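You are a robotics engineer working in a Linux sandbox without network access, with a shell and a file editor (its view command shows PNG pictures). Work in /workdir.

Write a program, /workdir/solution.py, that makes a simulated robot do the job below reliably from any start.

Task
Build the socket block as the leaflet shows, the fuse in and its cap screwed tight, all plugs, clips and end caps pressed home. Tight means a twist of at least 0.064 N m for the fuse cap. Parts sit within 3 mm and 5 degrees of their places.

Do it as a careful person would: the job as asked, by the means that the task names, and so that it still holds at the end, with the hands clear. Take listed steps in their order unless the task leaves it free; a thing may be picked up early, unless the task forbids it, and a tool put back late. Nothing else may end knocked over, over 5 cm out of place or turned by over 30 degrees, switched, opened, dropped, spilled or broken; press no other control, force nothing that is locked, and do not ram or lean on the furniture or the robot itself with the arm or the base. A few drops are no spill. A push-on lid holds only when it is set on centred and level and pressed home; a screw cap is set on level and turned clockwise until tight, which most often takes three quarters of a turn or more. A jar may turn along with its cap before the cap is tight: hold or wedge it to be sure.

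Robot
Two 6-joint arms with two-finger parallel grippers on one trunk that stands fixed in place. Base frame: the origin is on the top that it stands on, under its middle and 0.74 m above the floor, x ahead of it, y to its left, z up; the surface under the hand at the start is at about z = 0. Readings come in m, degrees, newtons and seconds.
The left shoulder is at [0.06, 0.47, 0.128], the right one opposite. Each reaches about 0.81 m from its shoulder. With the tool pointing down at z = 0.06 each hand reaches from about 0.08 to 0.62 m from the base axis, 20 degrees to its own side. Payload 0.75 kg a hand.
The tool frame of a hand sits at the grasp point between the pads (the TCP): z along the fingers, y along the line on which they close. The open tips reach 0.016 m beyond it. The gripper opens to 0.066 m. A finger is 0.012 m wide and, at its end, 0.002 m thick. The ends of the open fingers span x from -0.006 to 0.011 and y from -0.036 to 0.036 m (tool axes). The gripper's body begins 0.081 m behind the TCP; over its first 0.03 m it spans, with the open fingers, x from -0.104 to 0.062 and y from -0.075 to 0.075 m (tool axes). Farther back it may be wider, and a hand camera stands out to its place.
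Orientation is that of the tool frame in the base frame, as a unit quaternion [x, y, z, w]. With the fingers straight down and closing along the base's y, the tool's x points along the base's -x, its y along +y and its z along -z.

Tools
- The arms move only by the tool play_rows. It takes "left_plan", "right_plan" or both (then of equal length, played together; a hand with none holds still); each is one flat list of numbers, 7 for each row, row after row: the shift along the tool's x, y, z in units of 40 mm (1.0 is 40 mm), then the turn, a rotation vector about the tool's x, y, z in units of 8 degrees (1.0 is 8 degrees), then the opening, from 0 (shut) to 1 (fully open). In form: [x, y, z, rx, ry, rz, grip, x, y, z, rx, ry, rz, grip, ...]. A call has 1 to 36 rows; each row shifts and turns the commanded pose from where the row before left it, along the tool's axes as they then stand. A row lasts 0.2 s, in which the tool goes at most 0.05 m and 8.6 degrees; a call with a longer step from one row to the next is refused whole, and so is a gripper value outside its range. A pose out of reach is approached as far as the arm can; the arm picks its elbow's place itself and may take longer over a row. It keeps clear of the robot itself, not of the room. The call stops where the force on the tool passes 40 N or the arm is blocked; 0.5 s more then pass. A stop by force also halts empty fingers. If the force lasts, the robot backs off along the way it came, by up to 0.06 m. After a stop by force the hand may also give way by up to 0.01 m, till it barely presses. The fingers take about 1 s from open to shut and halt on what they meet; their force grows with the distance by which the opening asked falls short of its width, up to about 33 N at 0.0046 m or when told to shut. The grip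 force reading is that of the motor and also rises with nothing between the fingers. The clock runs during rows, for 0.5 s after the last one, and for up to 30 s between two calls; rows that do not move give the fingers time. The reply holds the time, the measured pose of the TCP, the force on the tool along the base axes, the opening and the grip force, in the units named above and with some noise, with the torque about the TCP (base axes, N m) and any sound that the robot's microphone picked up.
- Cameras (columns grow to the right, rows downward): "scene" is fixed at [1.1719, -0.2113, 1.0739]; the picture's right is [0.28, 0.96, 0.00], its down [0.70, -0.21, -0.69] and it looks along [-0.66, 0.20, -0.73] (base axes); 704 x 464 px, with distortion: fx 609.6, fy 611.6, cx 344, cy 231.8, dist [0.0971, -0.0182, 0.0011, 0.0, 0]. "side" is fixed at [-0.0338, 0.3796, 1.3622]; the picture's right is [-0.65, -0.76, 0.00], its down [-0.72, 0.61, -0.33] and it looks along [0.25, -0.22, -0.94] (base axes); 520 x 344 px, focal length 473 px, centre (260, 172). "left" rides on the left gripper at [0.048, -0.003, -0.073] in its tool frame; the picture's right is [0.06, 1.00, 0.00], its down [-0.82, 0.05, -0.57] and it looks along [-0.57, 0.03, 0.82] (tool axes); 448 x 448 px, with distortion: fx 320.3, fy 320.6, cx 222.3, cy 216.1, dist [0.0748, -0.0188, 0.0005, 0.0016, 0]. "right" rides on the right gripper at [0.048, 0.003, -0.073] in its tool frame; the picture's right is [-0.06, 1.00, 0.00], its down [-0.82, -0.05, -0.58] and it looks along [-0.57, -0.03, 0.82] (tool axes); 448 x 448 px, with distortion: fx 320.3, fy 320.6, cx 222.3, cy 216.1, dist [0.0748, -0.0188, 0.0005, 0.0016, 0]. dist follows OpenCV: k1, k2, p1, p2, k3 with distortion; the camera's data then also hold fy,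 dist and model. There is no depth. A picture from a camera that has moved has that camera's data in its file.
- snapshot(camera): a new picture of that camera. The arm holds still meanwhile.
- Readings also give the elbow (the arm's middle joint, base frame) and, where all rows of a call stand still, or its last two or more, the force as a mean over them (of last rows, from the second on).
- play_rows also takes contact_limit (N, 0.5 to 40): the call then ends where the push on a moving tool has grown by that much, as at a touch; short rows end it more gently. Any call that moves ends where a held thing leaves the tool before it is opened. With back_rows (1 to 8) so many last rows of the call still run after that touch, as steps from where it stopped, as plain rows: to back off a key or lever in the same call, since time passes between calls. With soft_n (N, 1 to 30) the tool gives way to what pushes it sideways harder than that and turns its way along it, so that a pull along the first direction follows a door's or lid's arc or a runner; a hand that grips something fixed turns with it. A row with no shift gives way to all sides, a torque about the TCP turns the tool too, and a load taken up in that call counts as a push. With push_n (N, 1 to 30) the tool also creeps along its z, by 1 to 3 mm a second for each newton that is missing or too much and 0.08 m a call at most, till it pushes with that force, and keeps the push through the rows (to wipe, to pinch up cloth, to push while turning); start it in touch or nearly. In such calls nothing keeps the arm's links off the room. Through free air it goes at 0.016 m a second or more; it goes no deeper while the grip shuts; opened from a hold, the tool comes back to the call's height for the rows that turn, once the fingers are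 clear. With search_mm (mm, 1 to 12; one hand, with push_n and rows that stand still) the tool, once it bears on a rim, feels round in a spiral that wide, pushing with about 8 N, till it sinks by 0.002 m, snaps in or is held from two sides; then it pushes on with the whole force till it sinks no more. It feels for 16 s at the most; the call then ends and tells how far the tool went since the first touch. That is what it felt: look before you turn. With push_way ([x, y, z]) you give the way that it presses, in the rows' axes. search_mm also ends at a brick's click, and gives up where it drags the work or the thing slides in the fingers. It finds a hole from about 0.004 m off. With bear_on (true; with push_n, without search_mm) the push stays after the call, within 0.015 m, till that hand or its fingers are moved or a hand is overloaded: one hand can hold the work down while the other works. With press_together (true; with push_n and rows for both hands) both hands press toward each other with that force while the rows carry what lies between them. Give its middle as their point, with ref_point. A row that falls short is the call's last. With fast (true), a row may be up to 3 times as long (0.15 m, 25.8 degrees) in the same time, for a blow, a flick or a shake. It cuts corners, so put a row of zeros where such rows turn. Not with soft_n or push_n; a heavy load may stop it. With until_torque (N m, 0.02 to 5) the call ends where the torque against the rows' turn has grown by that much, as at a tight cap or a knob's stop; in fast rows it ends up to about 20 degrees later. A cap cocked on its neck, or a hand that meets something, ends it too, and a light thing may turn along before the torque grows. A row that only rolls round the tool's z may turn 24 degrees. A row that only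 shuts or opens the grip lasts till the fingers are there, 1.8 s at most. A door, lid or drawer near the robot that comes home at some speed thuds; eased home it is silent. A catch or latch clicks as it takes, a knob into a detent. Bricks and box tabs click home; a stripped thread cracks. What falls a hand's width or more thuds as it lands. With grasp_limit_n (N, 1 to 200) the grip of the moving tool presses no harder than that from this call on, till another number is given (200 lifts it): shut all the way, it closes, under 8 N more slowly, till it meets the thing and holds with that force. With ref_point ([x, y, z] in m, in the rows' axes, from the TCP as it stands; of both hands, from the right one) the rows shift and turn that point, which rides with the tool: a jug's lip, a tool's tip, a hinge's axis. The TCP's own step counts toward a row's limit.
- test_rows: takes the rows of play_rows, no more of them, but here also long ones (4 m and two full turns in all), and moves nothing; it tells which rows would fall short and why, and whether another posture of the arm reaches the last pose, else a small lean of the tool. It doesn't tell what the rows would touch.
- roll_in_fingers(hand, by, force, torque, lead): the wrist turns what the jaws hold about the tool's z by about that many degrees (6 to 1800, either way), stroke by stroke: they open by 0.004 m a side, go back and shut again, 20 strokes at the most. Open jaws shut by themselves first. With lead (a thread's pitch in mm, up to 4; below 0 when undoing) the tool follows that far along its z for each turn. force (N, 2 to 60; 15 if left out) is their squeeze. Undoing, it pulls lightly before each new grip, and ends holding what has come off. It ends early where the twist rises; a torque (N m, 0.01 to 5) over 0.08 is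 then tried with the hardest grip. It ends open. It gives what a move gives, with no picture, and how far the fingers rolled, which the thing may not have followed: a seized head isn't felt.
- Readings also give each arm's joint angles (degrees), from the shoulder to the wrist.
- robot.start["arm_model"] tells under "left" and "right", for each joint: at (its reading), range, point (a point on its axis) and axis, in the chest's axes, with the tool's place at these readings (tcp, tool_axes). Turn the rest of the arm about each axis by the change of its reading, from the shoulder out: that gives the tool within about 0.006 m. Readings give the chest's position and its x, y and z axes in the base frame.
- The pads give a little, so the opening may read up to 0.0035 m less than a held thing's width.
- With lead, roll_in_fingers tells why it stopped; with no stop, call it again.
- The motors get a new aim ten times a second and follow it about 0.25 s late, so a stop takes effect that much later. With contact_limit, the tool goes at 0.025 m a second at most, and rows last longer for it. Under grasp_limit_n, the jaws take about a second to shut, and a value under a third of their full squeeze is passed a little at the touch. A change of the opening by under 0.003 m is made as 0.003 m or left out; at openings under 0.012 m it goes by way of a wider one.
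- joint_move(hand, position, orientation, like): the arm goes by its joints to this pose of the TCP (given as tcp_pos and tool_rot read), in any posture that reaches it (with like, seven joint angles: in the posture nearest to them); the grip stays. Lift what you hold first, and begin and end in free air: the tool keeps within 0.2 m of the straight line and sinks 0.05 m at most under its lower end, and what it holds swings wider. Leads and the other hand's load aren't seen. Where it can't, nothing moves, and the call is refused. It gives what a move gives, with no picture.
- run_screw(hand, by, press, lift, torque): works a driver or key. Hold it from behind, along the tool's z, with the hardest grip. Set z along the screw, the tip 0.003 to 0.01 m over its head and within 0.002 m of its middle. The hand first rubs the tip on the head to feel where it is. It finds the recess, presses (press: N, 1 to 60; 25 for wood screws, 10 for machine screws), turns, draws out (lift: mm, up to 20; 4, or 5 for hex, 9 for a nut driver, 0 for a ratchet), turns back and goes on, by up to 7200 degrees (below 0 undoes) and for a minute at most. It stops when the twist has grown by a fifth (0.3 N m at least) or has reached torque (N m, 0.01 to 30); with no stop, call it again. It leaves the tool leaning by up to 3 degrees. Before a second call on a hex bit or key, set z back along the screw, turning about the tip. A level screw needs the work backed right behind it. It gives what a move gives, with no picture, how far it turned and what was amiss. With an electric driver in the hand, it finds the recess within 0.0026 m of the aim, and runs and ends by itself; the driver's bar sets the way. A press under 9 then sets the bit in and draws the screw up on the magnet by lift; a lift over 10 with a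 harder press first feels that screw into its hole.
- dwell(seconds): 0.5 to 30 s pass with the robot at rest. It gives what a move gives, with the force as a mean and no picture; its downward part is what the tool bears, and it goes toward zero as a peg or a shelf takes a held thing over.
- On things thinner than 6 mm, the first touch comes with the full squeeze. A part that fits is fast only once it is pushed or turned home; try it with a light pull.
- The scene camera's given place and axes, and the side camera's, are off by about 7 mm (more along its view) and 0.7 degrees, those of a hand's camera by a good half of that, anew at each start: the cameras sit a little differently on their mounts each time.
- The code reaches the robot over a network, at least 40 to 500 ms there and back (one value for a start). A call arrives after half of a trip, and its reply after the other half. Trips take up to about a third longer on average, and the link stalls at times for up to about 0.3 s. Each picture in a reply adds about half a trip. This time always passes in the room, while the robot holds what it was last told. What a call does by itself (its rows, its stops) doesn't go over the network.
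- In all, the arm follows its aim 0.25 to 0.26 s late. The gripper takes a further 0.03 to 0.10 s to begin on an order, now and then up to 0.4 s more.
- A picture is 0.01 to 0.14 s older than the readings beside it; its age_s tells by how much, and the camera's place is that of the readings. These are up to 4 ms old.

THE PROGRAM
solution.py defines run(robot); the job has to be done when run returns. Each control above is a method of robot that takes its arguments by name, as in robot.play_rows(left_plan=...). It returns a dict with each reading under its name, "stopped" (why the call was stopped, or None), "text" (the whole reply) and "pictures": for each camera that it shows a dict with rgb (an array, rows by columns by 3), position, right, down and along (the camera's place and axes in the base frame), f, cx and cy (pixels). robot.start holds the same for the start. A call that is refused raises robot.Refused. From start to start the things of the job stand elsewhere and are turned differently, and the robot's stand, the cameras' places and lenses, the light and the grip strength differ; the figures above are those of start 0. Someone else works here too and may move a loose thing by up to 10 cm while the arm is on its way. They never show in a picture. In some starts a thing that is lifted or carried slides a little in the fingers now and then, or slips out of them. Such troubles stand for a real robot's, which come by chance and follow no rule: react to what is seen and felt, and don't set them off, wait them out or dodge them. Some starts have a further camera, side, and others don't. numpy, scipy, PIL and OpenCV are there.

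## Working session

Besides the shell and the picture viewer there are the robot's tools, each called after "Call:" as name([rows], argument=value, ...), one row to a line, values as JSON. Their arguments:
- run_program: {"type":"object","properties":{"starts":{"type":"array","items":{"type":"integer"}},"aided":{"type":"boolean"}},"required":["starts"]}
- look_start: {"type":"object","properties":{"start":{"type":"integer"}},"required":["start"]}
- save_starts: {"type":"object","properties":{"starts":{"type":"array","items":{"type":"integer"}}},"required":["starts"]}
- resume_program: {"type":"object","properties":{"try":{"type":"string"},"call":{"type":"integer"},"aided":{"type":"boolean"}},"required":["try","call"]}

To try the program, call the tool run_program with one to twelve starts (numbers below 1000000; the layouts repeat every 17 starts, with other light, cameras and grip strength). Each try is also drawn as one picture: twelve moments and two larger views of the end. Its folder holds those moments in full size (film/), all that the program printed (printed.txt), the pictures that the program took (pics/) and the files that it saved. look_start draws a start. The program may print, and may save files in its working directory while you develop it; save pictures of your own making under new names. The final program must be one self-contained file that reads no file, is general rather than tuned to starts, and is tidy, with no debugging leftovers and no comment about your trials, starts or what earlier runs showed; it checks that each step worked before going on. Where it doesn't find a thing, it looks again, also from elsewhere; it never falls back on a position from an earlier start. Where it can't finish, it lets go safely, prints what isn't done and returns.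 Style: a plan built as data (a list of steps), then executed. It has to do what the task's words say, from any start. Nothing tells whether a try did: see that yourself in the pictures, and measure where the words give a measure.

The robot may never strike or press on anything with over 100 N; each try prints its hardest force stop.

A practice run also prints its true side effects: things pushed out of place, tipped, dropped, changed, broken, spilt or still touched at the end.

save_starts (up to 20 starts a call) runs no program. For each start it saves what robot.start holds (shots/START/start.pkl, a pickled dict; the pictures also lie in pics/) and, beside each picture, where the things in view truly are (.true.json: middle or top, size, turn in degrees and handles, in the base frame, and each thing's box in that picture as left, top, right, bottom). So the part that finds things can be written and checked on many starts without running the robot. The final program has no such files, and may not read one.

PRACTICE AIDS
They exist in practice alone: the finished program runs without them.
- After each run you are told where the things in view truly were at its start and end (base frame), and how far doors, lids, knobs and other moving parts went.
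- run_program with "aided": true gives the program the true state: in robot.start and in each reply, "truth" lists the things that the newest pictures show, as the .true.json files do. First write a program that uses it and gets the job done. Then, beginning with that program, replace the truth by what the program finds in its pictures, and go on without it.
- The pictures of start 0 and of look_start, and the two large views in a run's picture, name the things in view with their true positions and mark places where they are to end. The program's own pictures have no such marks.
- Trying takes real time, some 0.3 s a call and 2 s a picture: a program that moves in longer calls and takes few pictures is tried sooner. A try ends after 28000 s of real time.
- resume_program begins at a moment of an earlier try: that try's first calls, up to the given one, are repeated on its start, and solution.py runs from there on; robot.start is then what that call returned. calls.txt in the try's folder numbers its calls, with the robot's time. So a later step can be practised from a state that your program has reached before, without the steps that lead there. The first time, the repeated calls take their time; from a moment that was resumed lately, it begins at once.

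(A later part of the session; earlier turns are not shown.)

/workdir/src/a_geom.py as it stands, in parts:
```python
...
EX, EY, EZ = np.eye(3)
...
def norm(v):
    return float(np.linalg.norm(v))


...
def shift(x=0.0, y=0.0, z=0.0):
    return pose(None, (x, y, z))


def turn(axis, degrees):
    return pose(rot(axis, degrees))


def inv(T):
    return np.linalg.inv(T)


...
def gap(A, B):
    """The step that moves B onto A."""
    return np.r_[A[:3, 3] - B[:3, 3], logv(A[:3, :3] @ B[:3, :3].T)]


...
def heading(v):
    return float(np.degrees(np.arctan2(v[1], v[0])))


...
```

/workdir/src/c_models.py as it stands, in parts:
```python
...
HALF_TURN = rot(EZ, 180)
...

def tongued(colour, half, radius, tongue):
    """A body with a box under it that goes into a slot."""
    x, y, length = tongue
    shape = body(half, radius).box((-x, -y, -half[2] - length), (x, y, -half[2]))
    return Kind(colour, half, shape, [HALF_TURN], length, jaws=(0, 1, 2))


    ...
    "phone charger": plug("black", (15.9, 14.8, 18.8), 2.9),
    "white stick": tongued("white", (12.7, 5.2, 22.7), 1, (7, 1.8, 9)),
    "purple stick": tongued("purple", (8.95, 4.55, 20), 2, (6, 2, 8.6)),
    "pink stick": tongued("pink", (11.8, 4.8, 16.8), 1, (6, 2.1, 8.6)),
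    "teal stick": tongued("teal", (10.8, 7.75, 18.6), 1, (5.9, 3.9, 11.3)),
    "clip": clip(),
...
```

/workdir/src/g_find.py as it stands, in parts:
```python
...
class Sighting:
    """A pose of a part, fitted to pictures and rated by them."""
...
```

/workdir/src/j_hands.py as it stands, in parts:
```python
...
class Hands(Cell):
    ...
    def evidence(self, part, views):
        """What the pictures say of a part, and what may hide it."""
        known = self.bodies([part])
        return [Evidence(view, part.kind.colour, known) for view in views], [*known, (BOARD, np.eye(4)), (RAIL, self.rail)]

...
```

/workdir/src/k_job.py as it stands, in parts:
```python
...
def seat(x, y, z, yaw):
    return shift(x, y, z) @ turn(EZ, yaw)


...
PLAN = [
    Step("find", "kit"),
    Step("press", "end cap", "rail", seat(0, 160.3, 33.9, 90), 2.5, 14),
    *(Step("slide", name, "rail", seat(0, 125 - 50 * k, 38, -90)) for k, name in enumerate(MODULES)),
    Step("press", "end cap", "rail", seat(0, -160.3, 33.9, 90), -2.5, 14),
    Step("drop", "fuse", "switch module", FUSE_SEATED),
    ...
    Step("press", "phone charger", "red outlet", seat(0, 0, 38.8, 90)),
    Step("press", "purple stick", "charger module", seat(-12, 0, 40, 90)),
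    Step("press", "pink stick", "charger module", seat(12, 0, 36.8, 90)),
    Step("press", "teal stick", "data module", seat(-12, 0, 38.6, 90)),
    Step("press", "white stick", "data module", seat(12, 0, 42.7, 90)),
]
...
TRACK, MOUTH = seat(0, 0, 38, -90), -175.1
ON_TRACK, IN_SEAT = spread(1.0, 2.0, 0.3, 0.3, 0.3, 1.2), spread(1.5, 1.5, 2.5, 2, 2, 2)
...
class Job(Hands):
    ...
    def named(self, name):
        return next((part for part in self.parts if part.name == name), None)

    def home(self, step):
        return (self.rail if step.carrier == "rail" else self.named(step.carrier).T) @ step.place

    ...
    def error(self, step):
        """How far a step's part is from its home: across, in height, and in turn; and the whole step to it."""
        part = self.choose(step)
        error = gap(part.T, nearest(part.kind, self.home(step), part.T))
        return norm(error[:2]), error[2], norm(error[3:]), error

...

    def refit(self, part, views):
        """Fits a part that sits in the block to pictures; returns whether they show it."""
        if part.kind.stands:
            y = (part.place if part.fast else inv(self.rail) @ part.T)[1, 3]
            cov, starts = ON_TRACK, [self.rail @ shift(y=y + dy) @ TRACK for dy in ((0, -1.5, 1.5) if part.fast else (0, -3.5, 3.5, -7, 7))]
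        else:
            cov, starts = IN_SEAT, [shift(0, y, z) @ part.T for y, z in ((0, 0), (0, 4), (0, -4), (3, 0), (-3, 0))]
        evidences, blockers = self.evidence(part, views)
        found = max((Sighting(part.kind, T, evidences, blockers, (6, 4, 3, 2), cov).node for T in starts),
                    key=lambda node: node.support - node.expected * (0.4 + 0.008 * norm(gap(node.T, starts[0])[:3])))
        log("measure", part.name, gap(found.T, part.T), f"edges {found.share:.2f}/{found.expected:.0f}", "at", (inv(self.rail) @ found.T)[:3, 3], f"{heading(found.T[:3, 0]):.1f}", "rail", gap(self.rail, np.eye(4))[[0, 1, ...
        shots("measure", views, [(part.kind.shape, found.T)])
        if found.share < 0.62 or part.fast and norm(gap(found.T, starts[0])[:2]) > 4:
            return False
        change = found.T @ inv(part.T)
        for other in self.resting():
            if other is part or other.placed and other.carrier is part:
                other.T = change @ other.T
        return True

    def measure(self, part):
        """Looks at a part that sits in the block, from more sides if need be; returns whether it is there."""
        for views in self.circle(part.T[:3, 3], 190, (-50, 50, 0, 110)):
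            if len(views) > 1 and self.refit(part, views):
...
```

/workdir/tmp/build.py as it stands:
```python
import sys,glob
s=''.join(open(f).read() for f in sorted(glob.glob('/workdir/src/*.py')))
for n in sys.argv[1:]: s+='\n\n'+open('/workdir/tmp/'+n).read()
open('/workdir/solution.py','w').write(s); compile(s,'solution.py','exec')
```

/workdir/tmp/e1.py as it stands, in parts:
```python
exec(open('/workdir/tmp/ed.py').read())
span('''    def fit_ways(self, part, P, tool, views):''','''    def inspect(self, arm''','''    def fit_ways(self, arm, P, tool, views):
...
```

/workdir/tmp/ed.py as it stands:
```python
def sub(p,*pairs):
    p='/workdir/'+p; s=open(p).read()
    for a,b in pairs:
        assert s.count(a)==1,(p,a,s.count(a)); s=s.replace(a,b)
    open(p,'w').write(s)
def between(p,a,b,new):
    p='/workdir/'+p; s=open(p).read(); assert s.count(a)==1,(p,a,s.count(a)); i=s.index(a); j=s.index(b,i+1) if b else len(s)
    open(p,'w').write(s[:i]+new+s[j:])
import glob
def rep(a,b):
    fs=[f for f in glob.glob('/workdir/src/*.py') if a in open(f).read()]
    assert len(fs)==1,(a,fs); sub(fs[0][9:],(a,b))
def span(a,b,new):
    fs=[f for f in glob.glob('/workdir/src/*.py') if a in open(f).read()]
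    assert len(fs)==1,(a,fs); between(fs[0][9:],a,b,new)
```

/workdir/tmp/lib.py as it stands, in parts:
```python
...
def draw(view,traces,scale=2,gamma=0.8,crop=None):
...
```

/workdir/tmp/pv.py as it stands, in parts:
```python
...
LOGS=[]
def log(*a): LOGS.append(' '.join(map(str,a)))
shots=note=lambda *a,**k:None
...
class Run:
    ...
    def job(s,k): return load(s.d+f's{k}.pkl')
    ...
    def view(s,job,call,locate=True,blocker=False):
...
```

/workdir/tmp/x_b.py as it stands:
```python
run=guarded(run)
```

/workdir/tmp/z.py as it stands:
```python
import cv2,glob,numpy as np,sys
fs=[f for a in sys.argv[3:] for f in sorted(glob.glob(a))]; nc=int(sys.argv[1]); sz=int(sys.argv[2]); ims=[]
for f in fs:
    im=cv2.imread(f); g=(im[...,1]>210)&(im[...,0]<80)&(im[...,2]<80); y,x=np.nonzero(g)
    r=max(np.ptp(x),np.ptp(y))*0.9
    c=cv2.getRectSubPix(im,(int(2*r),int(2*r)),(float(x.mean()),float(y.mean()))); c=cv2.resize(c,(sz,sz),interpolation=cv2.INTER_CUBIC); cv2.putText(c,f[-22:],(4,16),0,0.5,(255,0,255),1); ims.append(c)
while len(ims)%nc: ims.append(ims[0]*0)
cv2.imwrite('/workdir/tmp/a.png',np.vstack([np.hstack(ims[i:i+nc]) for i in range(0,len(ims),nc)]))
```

```bash
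cd /workdir; export OMP_NUM_THREADS=1; grep -a -n "" runs/029_start40/log.txt | sed -n '/\[1486\] inspect/,/\[1663\] pressed/p' | cut -d: -f2- | cut -c1-140 | grep -v inspect | head -90; python3 tmp/z.py 3 450 runs/029_start40/v1552_3_inspect.jpg runs/029_start40/v1552_4_inspect.jpg runs/029_start40/v1561_7_inspect.jpg
```

```text
[1486] measure data module [-0.21  0.12 -0.12 -0.36 -0.    0.33] edges 0.81/169 at [  -0.69 -126.57   37.98] -89.5 rail [-0.5  -0.02 -0.  ]
[1489]   hover [0. 0.] [-0.27  0.22  2.44  0.15  0.13  0.14]
[1490]   feel 0 [-0.46  0.01  2.41  0.38 -0.32  0.24] [2.9, 4.3, 12.1]
[1491]   feel 2 [-0.37  0.1   2.41  0.14 -0.21 -0.1 ] [-7.3, -12.6, 3.1]
[1492]   feel 4 [-0.27  0.11  2.43  0.26  0.02 -0.21] [-0.5, 0.4, 12.8]
[1493]   feel 7 [-0.27  0.01  2.43  0.26  0.02 -0.21] [2.0, 3.8, 18.8]
[1498]   hover [0.4 0. ] [ 0.62  0.29  2.71 -0.08 -0.1   0.03]
[1499]   feel 0 [ 0.74  0.01  2.63  0.26  0.02 -0.09] [5.8, 9.5, 11.3]
[1500]   feel 2 [ 0.64 -0.08  2.73  0.38 -0.09  0.02] [0.3, 0.5, 13.7]
[1501]   feel 4 [ 0.64  0.01  2.71  0.27 -0.21  0.02] [-4.8, -11.1, 9.6]
[1502]   feel 7 [ 0.64  0.01  2.61  0.27 -0.21  0.02] [4.4, 6.1, 21.2]
[1509]   hover [-0.4 -0.4] [-0.48 -0.9   2.5  -0.08 -0.1   0.02]
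[1510]   feel 0 [-0.38 -0.88  2.43  0.03  0.13 -0.09] [2.7, 4.6, 14.0]
[1511]   feel 2 [-0.37 -0.88  2.42  0.14  0.02 -0.1 ] [4.8, 6.1, 19.0]
[1512]   feel 4 [-0.37 -0.78  2.43  0.26  0.02  0.01] [-3.5, -9.3, 12.8]
[1513]   feel 7 [-0.37 -0.78  2.43  0.26  0.02  0.01] [3.3, 4.6, 23.0]
[1516]   hover [-0.2  0.8] [-0.08  0.69  2.81 -0.08 -0.1   0.03]
[1517]   feel 0 [ 0.24  0.91  2.74  0.37  0.02 -0.09] [3.1, 5.1, 14.7]
[1518]   feel 2 [ 0.25  0.81  2.74  0.49 -0.09 -0.1 ] [5.3, 7.9, 19.4]
[1519]   feel 4 [ 0.25  0.82  2.74  0.61 -0.09 -0.1 ] [1.1, -0.4, 16.5]
[1520]   feel 7 [ 0.25  0.91  2.74  0.49 -0.09 -0.1 ] [-5.7, -11.1, 13.1]
[1526]   hover [-0.8  0.4] [-0.88  0.39  2.3  -0.2  -0.1   0.14]
[1527]   feel 0 [-0.97  0.1   2.3   0.15 -0.33  0.13] [6.5, 9.7, 12.5]
[1528]   feel 2 [-0.87  0.01  2.31  0.26 -0.21  0.01] [-1.1, -2.1, 12.4]
[1529]   feel 4 [-0.87  0.01  2.32  0.14 -0.1   0.02] [-3.4, -7.3, 10.5]
[1530]   feel 7 [-0.87  0.01  2.32  0.14 -0.1   0.02] [-0.7, -2.8, 17.1]
[1538]   hover [ 0.8 -0.6] [ 0.44 -0.2   2.41  0.26 -0.21 -0.22]
[1539]   feel 0 [ 0.53 -0.2   2.41  0.15 -0.21 -0.1 ] [-4.3, -4.5, 12.5]
[1540]   feel 2 [ 0.74 -0.18  2.53  0.26  0.02  0.02] [-5.8, -5.9, 13.4]
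[1541]   feel 4 [ 0.84 -0.18  2.53  0.26  0.02  0.02] [-3.0, -2.2, 17.3]
[1542]   feel 7 [ 1.45 -0.18  2.12  0.39 -0.21  0.13] [-3.3, -1.8, 18.2]
[1544] TROUBLE Slip('the teal stick has slid in the right hand') 
[1546] plan teal stick 2.6 [('fit', 'right', 3)]
[1552] measure data module [ 0.1   0.61 -0.09  0.14  0.08  0.1 ] edges 0.76/194 at [  -0.71 -126.13   37.89] -89.4 rail [-0.43  0.15  0.02]
[1555]   hover [0. 0.] [ 0.03 -0.22  2.44 -0.16 -0.17 -0.02]
[1556]   feel 0 [ 0.13  0.18  2.34 -0.05 -0.28 -0.03] [3.5, 6.2, 15.1]
[1557]   feel 2 [ 0.54  0.1   2.38  0.18  0.06 -0.02] [2.9, 3.8, 15.4]
[1558]   feel 4 [ 0.34  0.29  2.36  0.18 -0.17 -0.14] [4.1, 6.3, 19.0]
[1559]   feel 7 [ 0.45  0.2   2.36  0.3  -0.16 -0.03] [0.1, -3.2, 15.6]
[1565]   hover [-0.4 -0.2] [-0.07  0.1   2.18  0.06  0.17 -0.02]
[1566]   feel 0 [ 0.04 -0.2   2.16  0.18 -0.17 -0.03] [6.9, 11.0, 8.0]
[1567]   feel 2 [ 0.05 -0.39  2.17  0.41 -0.16 -0.15] [4.4, 8.6, 17.3]
[1568]   feel 4 [ 0.05 -0.29  2.17  0.41 -0.16 -0.04] [-6.0, -11.6, 5.0]
[1569]   feel 7 [ 0.05 -0.3   2.14  0.3  -0.39  0.07] [0.9, 1.1, 14.0]
[1575]   hover [-0.6  0.2] [-0.07 -0.02  2.35 -0.05 -0.17 -0.03]
[1576]   feel 0 [ 0.05 -0.    2.26  0.41 -0.28 -0.15] [0.7, -0.3, 12.9]
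[1577]   feel 2 [ 0.25  0.3   2.37  0.29 -0.05 -0.14] [-7.0, -13.4, 4.9]
[1578]   feel 4 [ 0.24  0.29  2.27  0.18 -0.05 -0.26] [4.9, 5.3, 20.2]
[1579]   feel 7 [ 0.25  0.3   2.27  0.41 -0.16 -0.15] [5.4, 5.5, 24.3]
[1584]   hover [-0.8  0. ] [-0.46  0.    2.27  0.18 -0.05 -0.03]
[1585]   feel 0 [-0.77  0.09  2.16  0.06 -0.05 -0.14] [5.6, 6.1, 17.2]
[1586]   feel 2 [-0.86  0.1   2.16  0.18 -0.17  0.19] [-2.4, -5.4, 11.9]
[1587]   feel 4 [-0.86  0.09  2.16  0.18 -0.16 -0.26] [3.5, 3.6, 19.2]
[1588]   feel 7 [-0.76 -0.    2.16  0.18 -0.17  0.08] [3.4, 5.7, 21.3]
[1592]   hover [ 0. -1.] [ 0.03 -0.81  2.15 -0.05 -0.05 -0.26]
[1593]   feel 0 [ 0.24 -0.9   2.15  0.18 -0.17 -0.27] [5.2, 8.1, 13.5]
[1594]   feel 2 [ 0.24 -0.99  2.15  0.18 -0.17  0.08] [2.2, 3.3, 15.7]
[1595]   feel 4 [ 0.25 -1.09  2.15  0.3  -0.28  0.07] [1.6, 1.7, 16.6]
[1596]   feel 7 [ 0.45 -0.88  2.17  0.41 -0.05 -0.04] [-5.6, -11.4, 10.5]
[1598] TROUBLE Slip('the teal stick has slid in the right hand') 
[1600] plan teal stick 3.0 [('fit', 'right', 3)]
[1606] measure data module [-0.03  0.16 -0.12 -0.   -0.07 -0.13] edges 0.79/187 at [  -0.73 -125.99   37.77] -89.6 rail [-0.41  0.16  0.01]
[1612]   hover [0. 0.] [ 0.03  0.39  2.59  0.05 -0.1   0.03]
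[1613]   feel 0 [-0.06  0.4   1.79  0.28 -0.21  0.02] [0.3, 1.1, 10.7]
[1614]   feel 2 [-0.06  0.5   1.79  0.28 -0.21  0.02] [-5.6, -9.3, 6.7]
[1615]   feel 4 [ 0.03  0.5   1.79  0.16 -0.1   0.02] [2.7, 5.2, 17.5]
[1616]   feel 7 [ 0.04  0.4   1.8   0.28 -0.09  0.02] [0.9, 0.3, 18.6]
[1618] TROUBLE Slip('the teal stick has slid in the right hand') 
[1619] plan teal stick 3.1 [('fit', 'right', 3)]
[1625] measure data module [ 0.    0.15  0.06  0.04  0.01 -0.18] edges 0.77/191 at [  -0.69 -125.91   37.84] -89.8 rail [-0.44  0.23  0.  ]
[1629]   BLOCKED right [-0.52 -0.05 -3.1  -0.19  0.09  0.04] [3.8, 6.7, 16.8]
[1630] TROUBLE Trouble('the teal stick finds no way into its place') 
[1631] plan teal stick 3.2 [('fit', 'right', 3)]
[1637] measure data module [ 0.56  0.4   0.26 -0.06  0.11  0.15] edges 0.71/189 at [  -0.14 -125.62   38.1 ] -89.6 rail [-0.45  0.34  0.01]
[1642]   hover [0. 0.] [ 0.14  0.02  2.45  0.09  0.   -0.09]
[1643]   feel 0 [ 0.15 -0.08  2.45  0.32 -0.11 -0.1 ] [-0.3, 1.8, 13.2]
[1644]   feel 2 [ 0.15 -0.08  2.44  0.32 -0.22 -0.1 ] [-2.2, -4.0, 10.4]
[1645]   feel 4 [ 0.15  0.02  2.45  0.32 -0.22 -0.1 ] [-0.2, 0.2, 14.7]
[1646]   feel 7 [ 0.25  0.02  2.45  0.32 -0.22 -0.1 ] [-1.3, -3.2, 12.7]
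[1654]   hover [-0.4  0. ] [ 0.44 -0.38  2.04  0.09 -0.11  0.01]
[1655]   feel 0 [ 0.84 -0.78  0.43  0.09 -0.23 -0.23] [4.5, 2.5, 7.3]
[1656]   feel 2 [ 1.24 -0.19 -1.17 -0.14 -0.12 -0.34] [-3.7, -13.4, 2.8]
[1657]   feel 4 [ 0.96 -0.47 -1.66  0.2  -0.11 -0.24] [10.7, 14.1, 5.6]
[1658]   feel 7 [ 0.95 -0.77 -4.17 -0.14 -0.12 -0.24] [4.3, 1.8, 8.7]
[1659]   push 10 [ 0.42 -0.25  6.3   0.31  0.57 -0.58] [ 3.39  3.81 11.5 ] [0. 0.] bend 56
[1660]   push 13 [ 0.02 -0.26  5.17  0.2   0.34 -0.37] [ 5.49  4.92 14.1 ] [0. 0.] bend 56
[1661]   push 17 [ 0.32 -0.45  4.77  0.2   0.34 -0.37] [ 2.4  -0.79 14.8 ] [0. 0.] bend 56
[1662] HEARD snap
[1662]   push 20 [-0.67 -0.73  0.58  0.08  0.56 -0.27] [ 9.27 11.33 19.5 ] [0. 0.] bend 56
[1663] pressed teal stick True [ 0.18 -1.46  0.54  0.19  0.68 -0.39]
```

View /workdir/tmp/a.png

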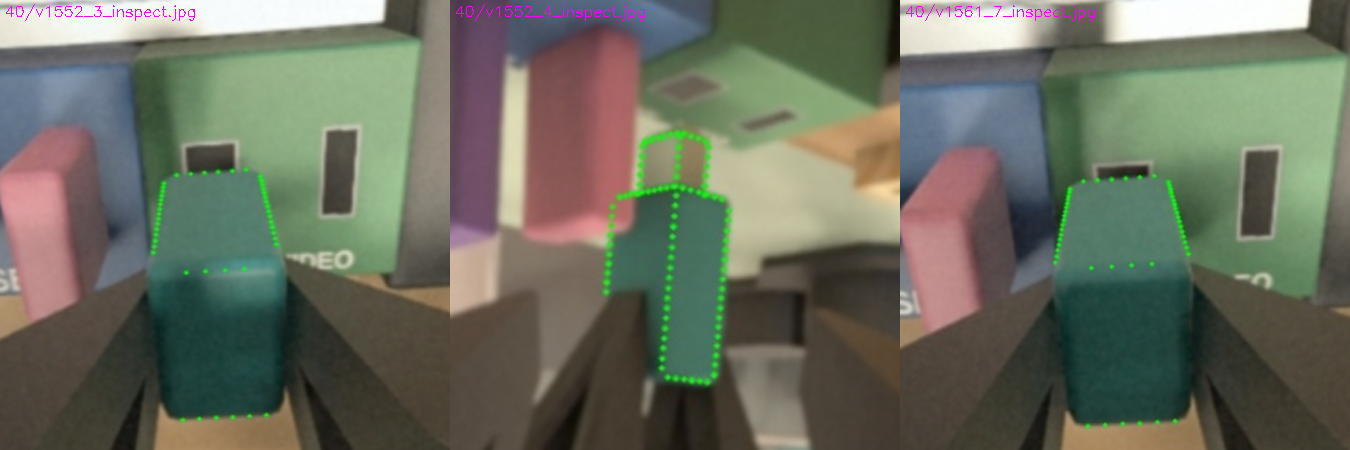

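```bash
cd /workdir; cat tmp/en.py; for n in teal pink purple white; do echo $n; grep -a -h "RESULT $n stick" runs/02[79]_*/log.txt | sed 's/.*\[\(.*\)\]/\1/' | awk '{printf "%s ", $3}'; echo; done
```

```text
import sys,glob,re,collections
import numpy as np
def vec(s): return [np.array(x.split(),float) for x in re.findall(r'\[([-\d\. e]+)\]',s)]
rows=collections.defaultdict(list)
for f in sorted(sum((glob.glob(f'/workdir/runs/{r}_*/log.txt') for r in sys.argv[1:]),[])):
    s=f.split('start')[1].split('/')[0]; n=0; last=None; name=None
    def flush():
        if n: rows[name].append(f"{s}:{n}({last[0]:.1f},{last[1]:.1f})")
    for l in open(f,errors='ignore'):
        body=l.split('] ',1)[-1]
        if body.startswith('=== step'): flush(); name=' '.join(body.split()[2:-2]); n=0
        if body.startswith('  hover'): n+=1; last=vec(body)[1]
    flush()
for k,v in rows.items(): print(k[:14].ljust(14),' '.join(v))
teal
0.44 0.71 1.49 0.46 0.85 1.34 0.87 1.35 1.18 0.47 0.83 1.22 0.9 1.75 1.53 1.6 1.12 1.13 
pink
0.04 0.73 0.98 0.64 1.24 0.5 0.4 0.81 1.41 0.06 0.68 0.65 0.82 0.39 0.08 1.04 0.72 0.62 0.16 0.84 
purple
-0.97 0.43 0.73 0.82 -0.38 -2.03 -1.42 -1.56 0.29 0.11 -0.64 1.83 -1. -1.53 -0.77 -0.18 -1.28 0.76 0.45 0.93 -1.13 1.23 0.16 0.29 0.4 
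white
0.53 1.11 1.41 1.21 1.04 0.84 0.93 1.06 0.3 0.79 0.64 0.46 0.98 0.5 1.09 0.96 0.91 1.26 0.65 0.87 
```

```bash
cd /workdir; cat > tmp/rim.py <<'EOF'
import sys,glob,re,collections
import numpy as np
def vec(s): return [np.array(x.split(),float) for x in re.findall(r'\[([-\d\. e]+)\]',s)]
rows=collections.defaultdict(list)
for f in sorted(sum((glob.glob(f'/workdir/runs/{r}_*/log.txt') for r in sys.argv[1:]),[])):
    s=f.split('start')[1].split('/')[0]; name=None; seq=[]
    L=[l.split('] ',1)[-1] for l in open(f,errors='ignore')]
    got=[]
    for i,body in enumerate(L):
        if body.startswith('=== step'):
            if got: rows[name].append(f"{s}:{np.median(got):.1f}x{len(got)}")
            got=[]; name=' '.join(body.split()[3:-2])
        if body.startswith('  feel') and not any(L[i+1].startswith(p) for p in ('  feel','  push','pressed','HEARD','  sink')): got.append(vec(body)[0][2])
    if got: rows[name].append(f"{s}:{np.median(got):.1f}x{len(got)}")
for k,v in rows.items(): print(k[:14].ljust(14),' '.join(v))
EOF
python3 tmp/rim.py 025 026 027 028 029; python3 tmp/en.py 027 029 | tail -4
```

```text
clip           19:-0.1x3 30:-2.6x3 32:-2.7x1 32:-0.7x2 39:-2.8x1 41:-2.5x1
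pink stick     19:0.8x4 34:-0.4x4 41:-1.2x4
fuse           25:1.0x1 29:0.2x19 30:1.2x2 35:0.3x1 36:0.4x1 42:-0.9x1 44:0.4x1
teal stick     29:2.5x1 30:-1.4x1 32:0.4x1 37:1.9x1 40:2.3x13 41:-0.2x1 43:2.3x1
white stick    29:-0.1x2 30:-1.4x1 37:-0.8x1 39:-1.4x1 41:-1.0x10
phone charger  30:-1.2x1
purple stick   30:0.5x1 31:0.3x8 41:-0.8x2 44:-0.1x1
plug timer     33:0.3x1 35:-0.3x1
end cap        42:0.0x3 43:0.4x3
15 purple stic 29:1(-0.0,0.3) 30:2(0.1,0.1) 31:9(0.6,-1.5) 32:1(0.3,0.3) 33:1(-0.1,-0.2) 34:1(0.3,-0.3) 35:1(-0.4,0.2) 36:1(-0.4,0.2) 37:1(0.1,-0.0) 38:1(0.1,-0.5) 39:1(-0.2,-0.5) 40:1(0.2,-0.0) 41:3(0.1,-0.2) 42:1(-0.3,0.2) 43:1(-0.0,0.1) 44:2(-0.4,-0.6)
16 pink stick  29:1(-0.1,-0.1) 30:1(0.1,1.0) 31:1(0.1,0.1) 32:1(0.1,-0.4) 33:1(0.3,-0.1) 34:5(0.1,1.4) 35:1(-0.0,0.1) 36:1(-0.1,0.1) 37:1(0.3,-0.2) 38:1(0.1,0.3) 39:1(0.3,0.2) 40:1(0.4,-0.3) 41:5(-0.2,0.5) 42:1(-0.2,0.1) 43:1(-0.0,-0.3) 44:1(0.3,0.1)
17 teal stick  29:2(-0.2,-0.5) 30:2(0.1,-0.6) 31:1(0.5,0.1) 32:2(-0.1,0.1) 33:1(0.1,-0.1) 34:1(-0.1,-0.1) 35:1(0.4,0.2) 36:1(0.4,0.2) 37:2(-0.3,0.1) 38:1(0.0,-0.3) 39:1(0.3,-0.3) 40:14(0.4,-0.4) 41:2(0.1,0.4) 42:1(-0.3,0.0) 43:2(-0.4,-0.4) 44:1(0.0,0.1)
18 white stick 29:3(0.5,-0.2) 30:2(-0.4,-0.5) 31:1(-0.1,-0.3) 32:1(0.3,0.0) 33:1(0.2,0.1) 34:1(-0.0,0.2) 35:1(-0.2,-0.3) 36:2(-0.2,-0.2) 37:2(-0.4,-0.3) 38:1(-0.6,0.1) 39:2(0.5,-0.1) 40:1(0.1,-0.3) 41:11(-0.0,-0.3) 42:1(0.4,0.3) 43:1(0.2,0.3) 44:1(-0.3,-0.4)
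```

```bash
cd /workdir; sed -n '/=== step 18/,$p' runs/029_start41/log.txt | cut -c1-150 | grep -v "feel [024] " | sed 's/  */ /g' | head -70
```

```text
[1377] === step 18 white stick t 2397.7
[1381] measure data module [-0.12 -0.33 -0.21 -0.01 -0.06 0.15] edges 0.89/157 at [ -0.19 -126.09 37.98] -89.9 rail [-0.9 0.88 -0.16]
[1385] confirm white stick [-0.17 0.09 0.09 0. -0.08 0.21] <fill 0.79 edges 0.98/72 q 2.75 lead 11>
[1385] plan white stick 0.0 [('pick', 'right', 0), ('fit', 'right', 0)]
[1387] before grasp white stick [-0.1 -0.06 0.08 0.12 0.16 -0.03] <fill 0.85 edges 0.94/45 q 2.72 lead 0> <cam 0.94/348 ok 1.7>
[1392] at grasp white stick [ 0.23 -0.55 0.86 -0.13 0.13 -0.02] sweep 7.0 width 38.9
[1393] closed 24.8 of 25.4 [ 0.43 -0.35 0.96 -0.12 0.13 -0.02]
[1395] inspect 1 white stick [ 0.22 0.13 -0.51 0.03 -0.37 -0.07] share 0.89 of 50 lead 11 width 24.8 <cam 0.92/301 ok 1.2>
[1395] plan white stick 0.1 [('fit', 'right', 0)]
[1400] inspect 2 white stick [ 0.02 0.04 -0.25 -0.01 -0.1 0.04] share 0.86 of 73 lead 11 width 24.8 <cam 0.86/339 ok 1.7> <cam 0.88/260 ok 1.1>
[1400] measure data module [-0.07 1.68 0.08 0.03 0.12 -0.34] edges 0.75/120 at [ -0.25 -123.78 38.06] -90.3 rail [-1.23 0.24 -0.01]
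[1407] hover [0. 0.] [ 0.13 -0.55 1.8 -0.09 0.12 0.25]
[1411] feel 7 [ 0.74 -0.69 -1.19 0.13 -0.29 -0.11] [1.4, -0.9, 10.7]
[1413] inspect 1 white stick [-0.07 0.25 -0.1 -0.03 -0.15 -0.03] share 0.93 of 50 lead 11 width 24.8 
[1415] hover [-0.2 0.2] [ 0.01 0.43 2. -0.03 -0.11 -0.08]
[1419] feel 7 [ 0.55 0.21 -0.77 0.21 -0.21 -0.1 ] [5.4, 4.4, 11.1]
[1421] inspect 1 white stick [ 0.12 0.26 -0.39 -0.03 0.62 0.01] share 0.90 of 51 lead 11 width 24.8 
[1422] hover [-0.4 0. ] [-0.09 -0.17 1.5 -0.03 -0.12 -0.08]
[1426] feel 7 [ 0.76 0.11 -1.27 0.21 -0.22 -0.11] [2.8, 1.2, 9.7]
[1428] inspect 1 white stick [ 0.16 0.28 -0.44 -0.03 0.61 0.03] share 0.89 of 51 lead 11 width 24.8 
[1428] hover [-0.6 0. ] [-0.77 -0.24 1.32 0.05 -0.1 -0.15]
[1432] feel 7 [ 0.45 0.1 -1.37 0.28 -0.29 -0.36] [3.7, 1.1, 9.2]
[1434] inspect 1 white stick [ 0.1 0.24 -0.35 -0.03 0.64 0.01] share 0.90 of 51 lead 11 width 24.8 
[1439] hover [-0.8 0. ] [-0.81 -0.35 1.48 -0.26 0.14 -0.4 ]
[1443] feel 7 [ 0.03 0.12 -0.29 0.13 -0.29 0.22] [8.3, 7.2, 9.8]
[1445] inspect 1 white stick [ 0.27 0.26 -0.62 -0.04 1.14 0.01] share 0.85 of 51 lead 11 width 24.8 
[1446] hover [-0.8 -0.2] [-0.38 -0.06 1.82 0.06 -0.05 0.16]
[1450] feel 7 [ 0.26 -0.08 -0.86 0.29 -0.14 0.05] [5.5, 1.5, 11.8]
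[1452] inspect 1 white stick [ 0.31 0.29 -0.67 -0.04 1.13 0.02] share 0.88 of 51 lead 11 width 24.8 
[1454] hover [-1. 0.] [-1.08 0.14 1.02 0.06 -0.04 0.07]
[1458] feel 7 [-1.27 -0.16 1.14 0.22 -0.05 0.07] [-0.5, -1.7, 13.0]
[1460] inspect 1 white stick [ 0.25 0.26 -0.58 -0.04 1.2 0.02] share 0.87 of 51 lead 11 width 24.8 
[1466] hover [-0.6 1. ] [-0.58 0.84 2.32 0.06 -0.04 0.08]
[1470] feel 7 [ 0.35 1.2 -1.06 0.28 -0.29 -0.35] [4.8, 4.8, 12.3]
[1472] inspect 1 white stick [ 0.52 0.33 -0.93 0.04 2.01 -0.06] share 0.87 of 51 lead 11 width 24.8 
[1474] hover [-0.6 -1. ] [-0.14 -1.05 2.45 0.23 0.1 0.24]
[1478] feel 7 [-0.79 -1.47 1.11 0.05 -0.2 -0.09] [-0.6, -0.9, 13.8]
[1480] inspect 1 white stick [ 0.54 0.36 -1.02 -0.03 1.94 -0.01] share 0.87 of 51 lead 11 width 24.8 
[1482] hover [-0.8 0.8] [-0.49 1.03 1. -0.03 -0.11 -0.08]
[1486] feel 7 [ 0.25 1.42 -1.17 0.21 -0.22 0.38] [5.4, 5.4, 13.1]
[1488] inspect 1 white stick [ 1.63 0.59 -2.7 -0.04 1.92 -0.08] share 0.87 of 52 lead 11 width 24.8 
[1488] TROUBLE Slip('the white stick has slid in the right hand') 
[1489] plan white stick 0.9 [('fit', 'right', 2)]
[1495] inspect 2 white stick [-1.4 -0.25 2.58 0.16 2.24 0.07] share 0.86 of 86 lead 11 width 24.8 <cam 0.88/339 ok 1.5> <cam 0.85/250 ok 0.9>
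[1495] measure data module [ 0.12 -1.09 -0.09 -0.04 0.02 0.27] edges 0.84/145 at [ -0.34 -125.22 37.97] -90.0 rail [-1.14 0.6 0.05]
[1500] hover [0. 0.] [-0.02 -0.28 1.69 -0. 0.04 -0.04]
[1504] feel 7 [-0.18 0.21 -1.97 0.31 0.02 -0.23] [1.9, 1.6, 11.7]
[1505] feel 10 [-0.08 0.31 -2.88 0.23 0.11 -0.23] [3.8, 1.3, 15.3]
[1506] push 10 [-0.1 -0. 5.92 0.23 0.11 -0.24] [ 3.5 -0.5 10.1] [0. 0.] bend 84
[1507] push 13 [-0.08 -0.1 5.95 0.39 0.09 -0.4 ] [ 3.1 -1. 11.6] [0. 0.] bend 84
[1508] push 17 [-0.28 -0.2 5.45 0.39 0.09 -0.41] [ 8.4 3.81 17.2 ] [0. 0.] bend 84
[1509] push 20 [-0.39 -0.19 5.34 0.31 0.18 -0.41] [ 2.7 -4.2 16.9] [0. 0.] bend 84
[1510] HEARD snap
[1510] push 23 [-0.5 0.02 1.22 0.72 0.55 -0.62] [ 6.3 1.01 17.7 ] [0. 0.] bend 84
[1511] pressed white stick True [-0.68 0.57 1.14 0.64 0.63 -0.78]
[1519] measure white stick [ 0.39 -0.58 -0.24 1.68 -0.6 -0.14] edges 0.92/69 at [ -0.66 -137.48 81.55] 179.1 rail [-0.96 0.76 -0.01]
[1519] RESULT white stick True [-0.29 -0.01 0.91 2.33 0.04 -0.9 ]
[1519] saved s18 {'snap': 12, 'pop': 1}
[1520] end; robot time 2571.7 cpu 147
```

```bash
cd /workdir; sed -n '/=== step 15/,/=== step 16/p' runs/029_start39/log.txt | cut -c1-150 | grep -v "feel [024] " | sed 's/  */ /g' | tail -42; grep -a "saved s18\|MEND" runs/029_start39/log.txt; cat src/i_grasp.py | sed -n '/^class Holds/,/^class Planner/p'
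```

```text
[1326] === step 15 purple stick t 2629.5
[1330] measure charger module [ 1.96 -3.88 0.1 -0.06 0.06 0.17] edges 0.83/207 at [ 0.19 -76.78 37.92] -89.9 rail [ 0.54 -0.16 -0.1 ]
[1335] confirm purple stick [ 0.12 -0.04 -0.13 0.44 0.35 0.51] <fill 0.74 edges 0.95/32 q 2.64 lead 16>
[1335] plan purple stick 0.0 [('pick', 'right', 0), ('fit', 'right', 0)]
[1337] before grasp purple stick [-0.14 0.25 0.01 0.16 0.12 -0.29] <fill 0.79 edges 0.92/18 q 2.63 lead 0> <cam 0.94/333 ok 1.4>
[1342] at grasp purple stick [ 0.11 0.27 0.15 -0.1 0.02 0.07] sweep 7.0 width 23.2
[1343] closed 8.0 of 8.8 [ 0.6 0.37 -0.85 -0.1 0.02 -0.05]
[1345] inspect 1 purple stick [0.77 0.01 0.13 0.01 0.39 0. ] share 0.78 of 17 lead 16 width 8.0 <cam 0.90/257 ok 1.1>
[1345] plan purple stick 0.2 [('fit', 'right', 0)]
[1349] inspect 2 purple stick [ 0.8 -0.45 4.23 0.04 -3.74 -0.02] share 0.58 of 50 lead 16 width 8.0 <cam 0.67/256 ok 1.0> <cam 0.74/226 ok 0.8>
[1349] measure charger module [0.4 0.23 0.08 0.05 0.13 0.19] edges 0.71/133 at [ -0.32 -76.5 38. ] -89.7 rail [ 1.3 -0.21 0.02]
[1353] hover [0. 0.] [-0.19 -0.45 1.33 -0.18 0.05 0.13]
[1357] feel 7 [ 0.31 -0.63 -4.1 -0.19 -0.07 -0.11] [-3.6, -4.8, 1.3]
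[1358] push 10 [-0.1 0.1 4.22 -0.19 0.04 -0.1 ] [-1.6 0.32 4. ] [0. 0.] bend 54
[1359] push 13 [ 0.4 -0.1 2.07 -0.18 -0.3 0.11] [-2.54 -3.77 5.7 ] [0. 0.] bend 54
[1360] push 13 [ 0.6 -0.1 1.47 -0.18 -0.3 0.11] [ 3.19 8.17 10. ] [0. 0.] bend 54
[1361] push 17 [ 0.6 0.4 0.87 -0.18 -0.3 -0. ] [ 1.21 0.59 10.3 ] [0. 0.] bend 54
[1362] push 20 [ 0.4 0.1 -0.53 -0.18 -0.3 0.11] [ 6.32 10.93 18.2 ] [0. 0.] bend 54
[1363] HEARD snap, pop
[1363] push 23 [-0.76 -0.63 -4.3 -0.73 -0.54 0.68] [-0.18 2.2 14.5 ] [0. 0.] bend 54
[1364] pressed purple stick False [-0.19 -1.53 -3.92 -0.85 -0.54 0.57]
[1366] inspect 2 purple stick [-0.68 0.06 -0.15 -0.02 -0.09 0. ] share 0.48 of 22 lead 16 width 8.0 <cam 0.63/260 ok 1.1> <cam 0.75/226 ok 0.9>
[1366] seen [ 0.95 -1.43 -3.82 -0.76 -0.7 0.6 ]
[1367] HEARD snap
[1374] measure purple stick [-1.2 0.38 2.55 0.03 0.36 0.29] edges 0.87/32 at [ 0.45 -65.08 76.74] 1.2 rail [ 0.34 -0.73 -0.08]
[1374] RESULT purple stick False [-0.26 -1.05 -1.28 -0.73 -0.34 0.9 ]
[1381] tamp purple stick right [ 0.03 1.28 2.97 0.28 -0.06 0.06]
[1382] push 10 [-1.4 -1.49 2.84 -0.07 0.26 -0.09] [-4.8 -8.85 5.4 ] [0. 0.] bend 55
[1383] push 13 [ 1.4 -0.2 3.26 0.16 -0.27 -0.1 ] [-9.91 -9.89 11.3 ] [0. 0.] bend 55
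[1384] push 17 [-8.97 1.01 4.04 0.3 1.63 0.11] [ 9.93 3.09 21.6 ] [0. 0.] bend 55
[1391] measure purple stick [-0.36 0.75 2.04 0.69 -0.16 0.62] edges 0.64/32 at [ 0.15 -64.24 78.78] 1.8 rail [ 0.28 -0.81 -0.07]
[1391] RESULT purple stick True [-0.62 -0.3 0.76 -0.04 -0.5 1.51]
[1391] saved s15 {'snap': 10, 'pop': 2}
[1391] === step 16 pink stick t 2764.6
[1583] saved s18 {'snap': 13, 'pop': 2}
class Holds:
    """What it costs to hold a part at its stations, which are its goals, the places to rest it, and the place where it lies.

    A hold is an arm and a grasp. The costs are hopeful until a station has been checked for collisions.
    later is a pose to which the part is slid from its goal.
    """

    def __init__(self, cell, part, grasps, goals, needs, later=None, rests=()):
        self.cell, self.part, self.later = cell, part, later
        self.T, self.width, self.cost = grasps
        self.holder = cell.holder(part)
        if self.holder:
            self.T, self.cost = np.r_[self.T, [part.grasp]], np.r_[self.cost, 0]
            self.width = np.r_[self.width, width_of(part.kind, part.grasp)]
        for failed in part.failures:
            self.cost = self.cost + 3 * (np.linalg.norm(self.T[:, :3, 1:3] - failed[:3, 1:3], axis=(1, 2)) < 0.2)
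        self.solids = cell.obstacles(but=[part])
        self.stations = np.array([*goals, *rests] + ([] if self.holder else [part.T]))
        self.goals, self.rests = slice(len(goals)), slice(len(goals), len(goals) + len(rests))
        self.costs = np.array([self.hope(T, needs if k < len(goals) else CASUAL) for k, T in enumerate(self.stations)])
        self.checked = np.zeros(len(self.stations), bool)

    def hope(self, T, needs):
        """The cost of each hold at a station if nothing is in the way."""
        tools = T @ self.T
        tilt = np.degrees(np.arccos(np.clip(-tools[:, 2, 2], -1, 1)))
        hull = np.concatenate([solid.points for solid in make_gripper(20.0)])
        open_ = np.flatnonzero((tilt < 62) & (apply(tools, hull)[..., 2].min(1) > 0.5))
        costs = np.full((2, len(tools)), np.inf, np.float32)
        tools = tools[open_]
        off_centre = np.linalg.norm((tools @ PAD)[:, :2, 3] - T[:2, 3], axis=1)
        for arm in self.cell.arms:
            q = arm.solve(np.array([tools, shift(z=self.part.kind.tip + 25) @ tools, tools @ shift(z=-35)]))
            jump = np.where(np.abs(q - q[0]).max((0, 2)) < 45, 0, np.inf)
            unfit = strain(q[0], needs) + 2 * (tilt[open_] / needs.lean) ** 2 + 2 * off_centre / needs.lean
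            costs[arm.index, open_] = posture_cost(q).max(0) + jump + self.cost[open_] + unfit
        return costs

    def check(self, k):
        open_ = np.flatnonzero(np.isfinite(self.costs[k]).any(0))
        room = room_of(self.stations[k] @ self.T[open_], self.width[open_], NARROW, self.solids)
        if self.later is not None and k < self.goals.stop:
            room = np.minimum(room, room_of(self.later @ self.T[open_], self.width[open_], NARROW, self.solids) - 3.5)
        self.costs[k][:, open_] += np.select([room > 0.3, room > -1.5], [0.8 * np.maximum(3 - room, 0), 10 - 4 * room], np.inf)
        self.checked[k] = True

    def direct(self):
        """The cost, the arm and the grasp of the best single hold from where the part rests to the first goal."""
        for k in (0, len(self.stations) - 1):
            self.check(k)
        costs = self.costs[0] + self.costs[-1]
        a, g = np.unravel_index(costs.argmin(), costs.shape)
        return costs[a, g], self.cell.arms[a], self.T[g]


class Planner(Holds):
```

```bash
cd /workdir; export OMP_NUM_THREADS=1; cat > tmp/e.py <<'EOF'
exec(open('/workdir/tmp/ed.py').read())
rep('''def tongued(colour, half, radius, tongue):
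    """A body with a box under it that goes into a slot."""''','''def tongued(colour, half, radius, tongue, nose=0.0):
    """A body with a box under it that goes into a slot; the box's tapered nose does not show in pictures."""''')
rep('[HALF_TURN], length, jaws=(0, 1, 2))','[HALF_TURN], length + nose, jaws=(0, 1, 2))')
rep('(7, 1.8, 9))','(7, 1.8, 9), 0.3)')
rep('(6, 2, 8.6))','(6, 2, 8.6), 0.6)')
rep('(6, 2.1, 8.6))','(6, 2.1, 8.6), 0.6)')
rep('(5.9, 3.9, 11.3))','(5.9, 3.9, 11.3), 1.4)')
rep('seat(-12, 0, 40, 90)','seat(-12, 0, 40.3, 90)')
rep('seat(12, 0, 36.8, 90)','seat(12, 0, 37.4, 90)')
rep('seat(-12, 0, 38.6, 90)','seat(-12, 0, 39.5, 90)')
rep('seat(12, 0, 42.7, 90)','seat(12, 0, 43.5, 90)')

span('    def refit(self, part, views):','        change = found.T @ inv(part.T)','''    def refit(self, part, views):
        """Fits a part that sits in the block to pictures; returns whether they show it."""
        foot = shift(z=-part.kind.half[2])
        if part.kind.stands:
            y = (part.place if part.fast else inv(self.rail) @ part.T)[1, 3]
            cov, starts = ON_TRACK, [self.rail @ shift(y=y + dy) @ TRACK for dy in ((0, -1.5, 1.5) if part.fast else (0, -3.5, 3.5, -7, 7))]
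        else:
            cov, starts = IN_SEAT, [shift(0, y, z) @ part.T for y, z in ((0, 0), (0, 4), (0, -4), (3, 0), (-3, 0))]
        evidences, blockers = self.evidence(part, views)

        def best(starts):
            return max((Sighting(part.kind, T, evidences, blockers, (6, 4, 3, 2), cov).node for T in starts),
                       key=lambda node: node.support - node.expected * (0.4 + 0.008 * norm(gap(node.T, part.T)[:3])))

        found = best(starts)
        if found.share < 0.8 and not part.kind.stands:
            leaning = best([part.T @ foot @ turn(axis, lean) @ inv(foot) for axis in (EX, EY) for lean in (-18, -9, 9, 18)])
            found = leaning if leaning.share > found.share + 0.12 else found
        log("measure", part.name, gap(found.T, part.T), f"edges {found.share:.2f}/{found.expected:.0f}", "at", (inv(self.rail) @ found.T)[:3, 3], f"{heading(found.T[:3, 0]):.1f}", "rail", gap(self.rail, np.eye(4))[[0, 1, 5]])
        shots("measure", views, [(part.kind.shape, found.T)])
        if found.share < 0.62 or part.fast and norm(gap(found.T @ foot, starts[0] @ foot)[:2]) > 4:
            return False
''')
EOF
python3 tmp/e.py; grep -n "key=lambda node: node.support - node.expected" src/k_job.py; sed -i 's/0.008 \* norm(gap(node.T, part.T)\[:3\])))/0.008 * norm(gap(node.T, starts[0])[:3])))/; s/def best(starts):/def best(poses):/; s/cov).node for T in starts),/cov).node for T in poses),/' src/k_job.py; python3 tmp/build.py dev.py x_b.py
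cat > tmp/t1.py <<'EOF'
exec(open('/workdir/tmp/pv.py').read())
r=Run('029_start39'); job=r.job(15); part=job.named('purple stick')
cs=[c for c in r.pics if 1384<c<=1391]; print(cs)
vs=[r.view(job,c) for c in cs]
part.T=job.home(PLAN[16])
print(job.refit(part,vs[-2:]),LOGS[-1]); print(job.error(PLAN[16]))
ims=[draw(v.rgb.copy() if hasattr(v,'rgb') else None,v,[(part.kind.shape,part.T)]) for v in vs[-2:]] if 0 else None
EOF
python3 tmp/t1.py; grep -n "^def " tmp/lib.py; grep -n "def shots" -A14 tmp/dev.py
```

```text
123:                       key=lambda node: node.support - node.expected * (0.4 + 0.008 * norm(gap(node.T, part.T)[:3])))
[1389, 1391]
True measure purple stick [ -6.38  -0.55   0.01  -0.36 -17.1   -0.6 ] edges 0.76/44 at [ -5.63 -64.49  78.32] -0.3 rail [ 0.28 -0.83 -0.06]
(6.406524408462189, np.float64(0.009654544525673714), 17.11297601846677, array([ -6.38,  -0.55,   0.01,  -0.36, -17.1 ,  -0.6 ]))
4:def draw(view,traces,scale=2,gamma=0.8,crop=None):
15:def mont(ims,nc,name='tmp/a.png',labels=None):
35:def bundle(build,P,sig,terms,spans=(5,3,2),blockers=lambda v:(),verbose=True):
72:def tool_read(r,h): return pose(Rotation.from_quat(r[h+'_tool_rot']).as_matrix(),1000*np.array(r[h+'_tcp_pos']))
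73:def use(n): exec(open(f'/workdir/tmp/{n}.py').read().split('\nif __name__')[0],globals())
46:def shots(name,views,bodies=()):
47-    for view in views:
48-        im=cv2.resize(np.uint8(255*(np.clip(view.image,0,255)/255)**0.7)[:,:,::-1],None,fx=1.5,fy=1.5)
49-        for sh,T in bodies:
50-            for p in Trace(view,view.pose,sh,T).pixels: cv2.circle(im,tuple(int(x) for x in np.round(((p+0.5)*1.5-0.5)*4)),4,(0,255,0),-1,cv2.LINE_AA,2)
51-        cv2.imwrite(f'v{CALLS[0]:04d}_{N[0]%10}_{name}.jpg',im); N[0]+=1
52-Sighting.__repr__=lambda s:f'<fill {s.fill:.2f} edges {s.edges:.2f}/{s.node.expected:.0f} q {s.quality:.2f} lead {np.min(getattr(s,"leads",[0,0])[1:],initial=99):.0f}>'
53-Node.__repr__=lambda s:f'<cam {s.share:.2f}/{s.expected:.0f} {"ok" if getattr(s,"trusted",0) else "UNTRUSTED"} {getattr(s,"surprise",0):.1f}>'
54-def guarded(f):
55-    def run(robot):
56-        import traceback
57-        try: f(Spy(robot))
58-        except BaseException: log(traceback.format_exc()); raise
59-        finally: pickle.dump(TRACE,open('trace.pkl','wb')); log('end; robot time',TRACE[-1]['t'] if TRACE else 0,'cpu',round(time.process_time()))
60-    return run
```

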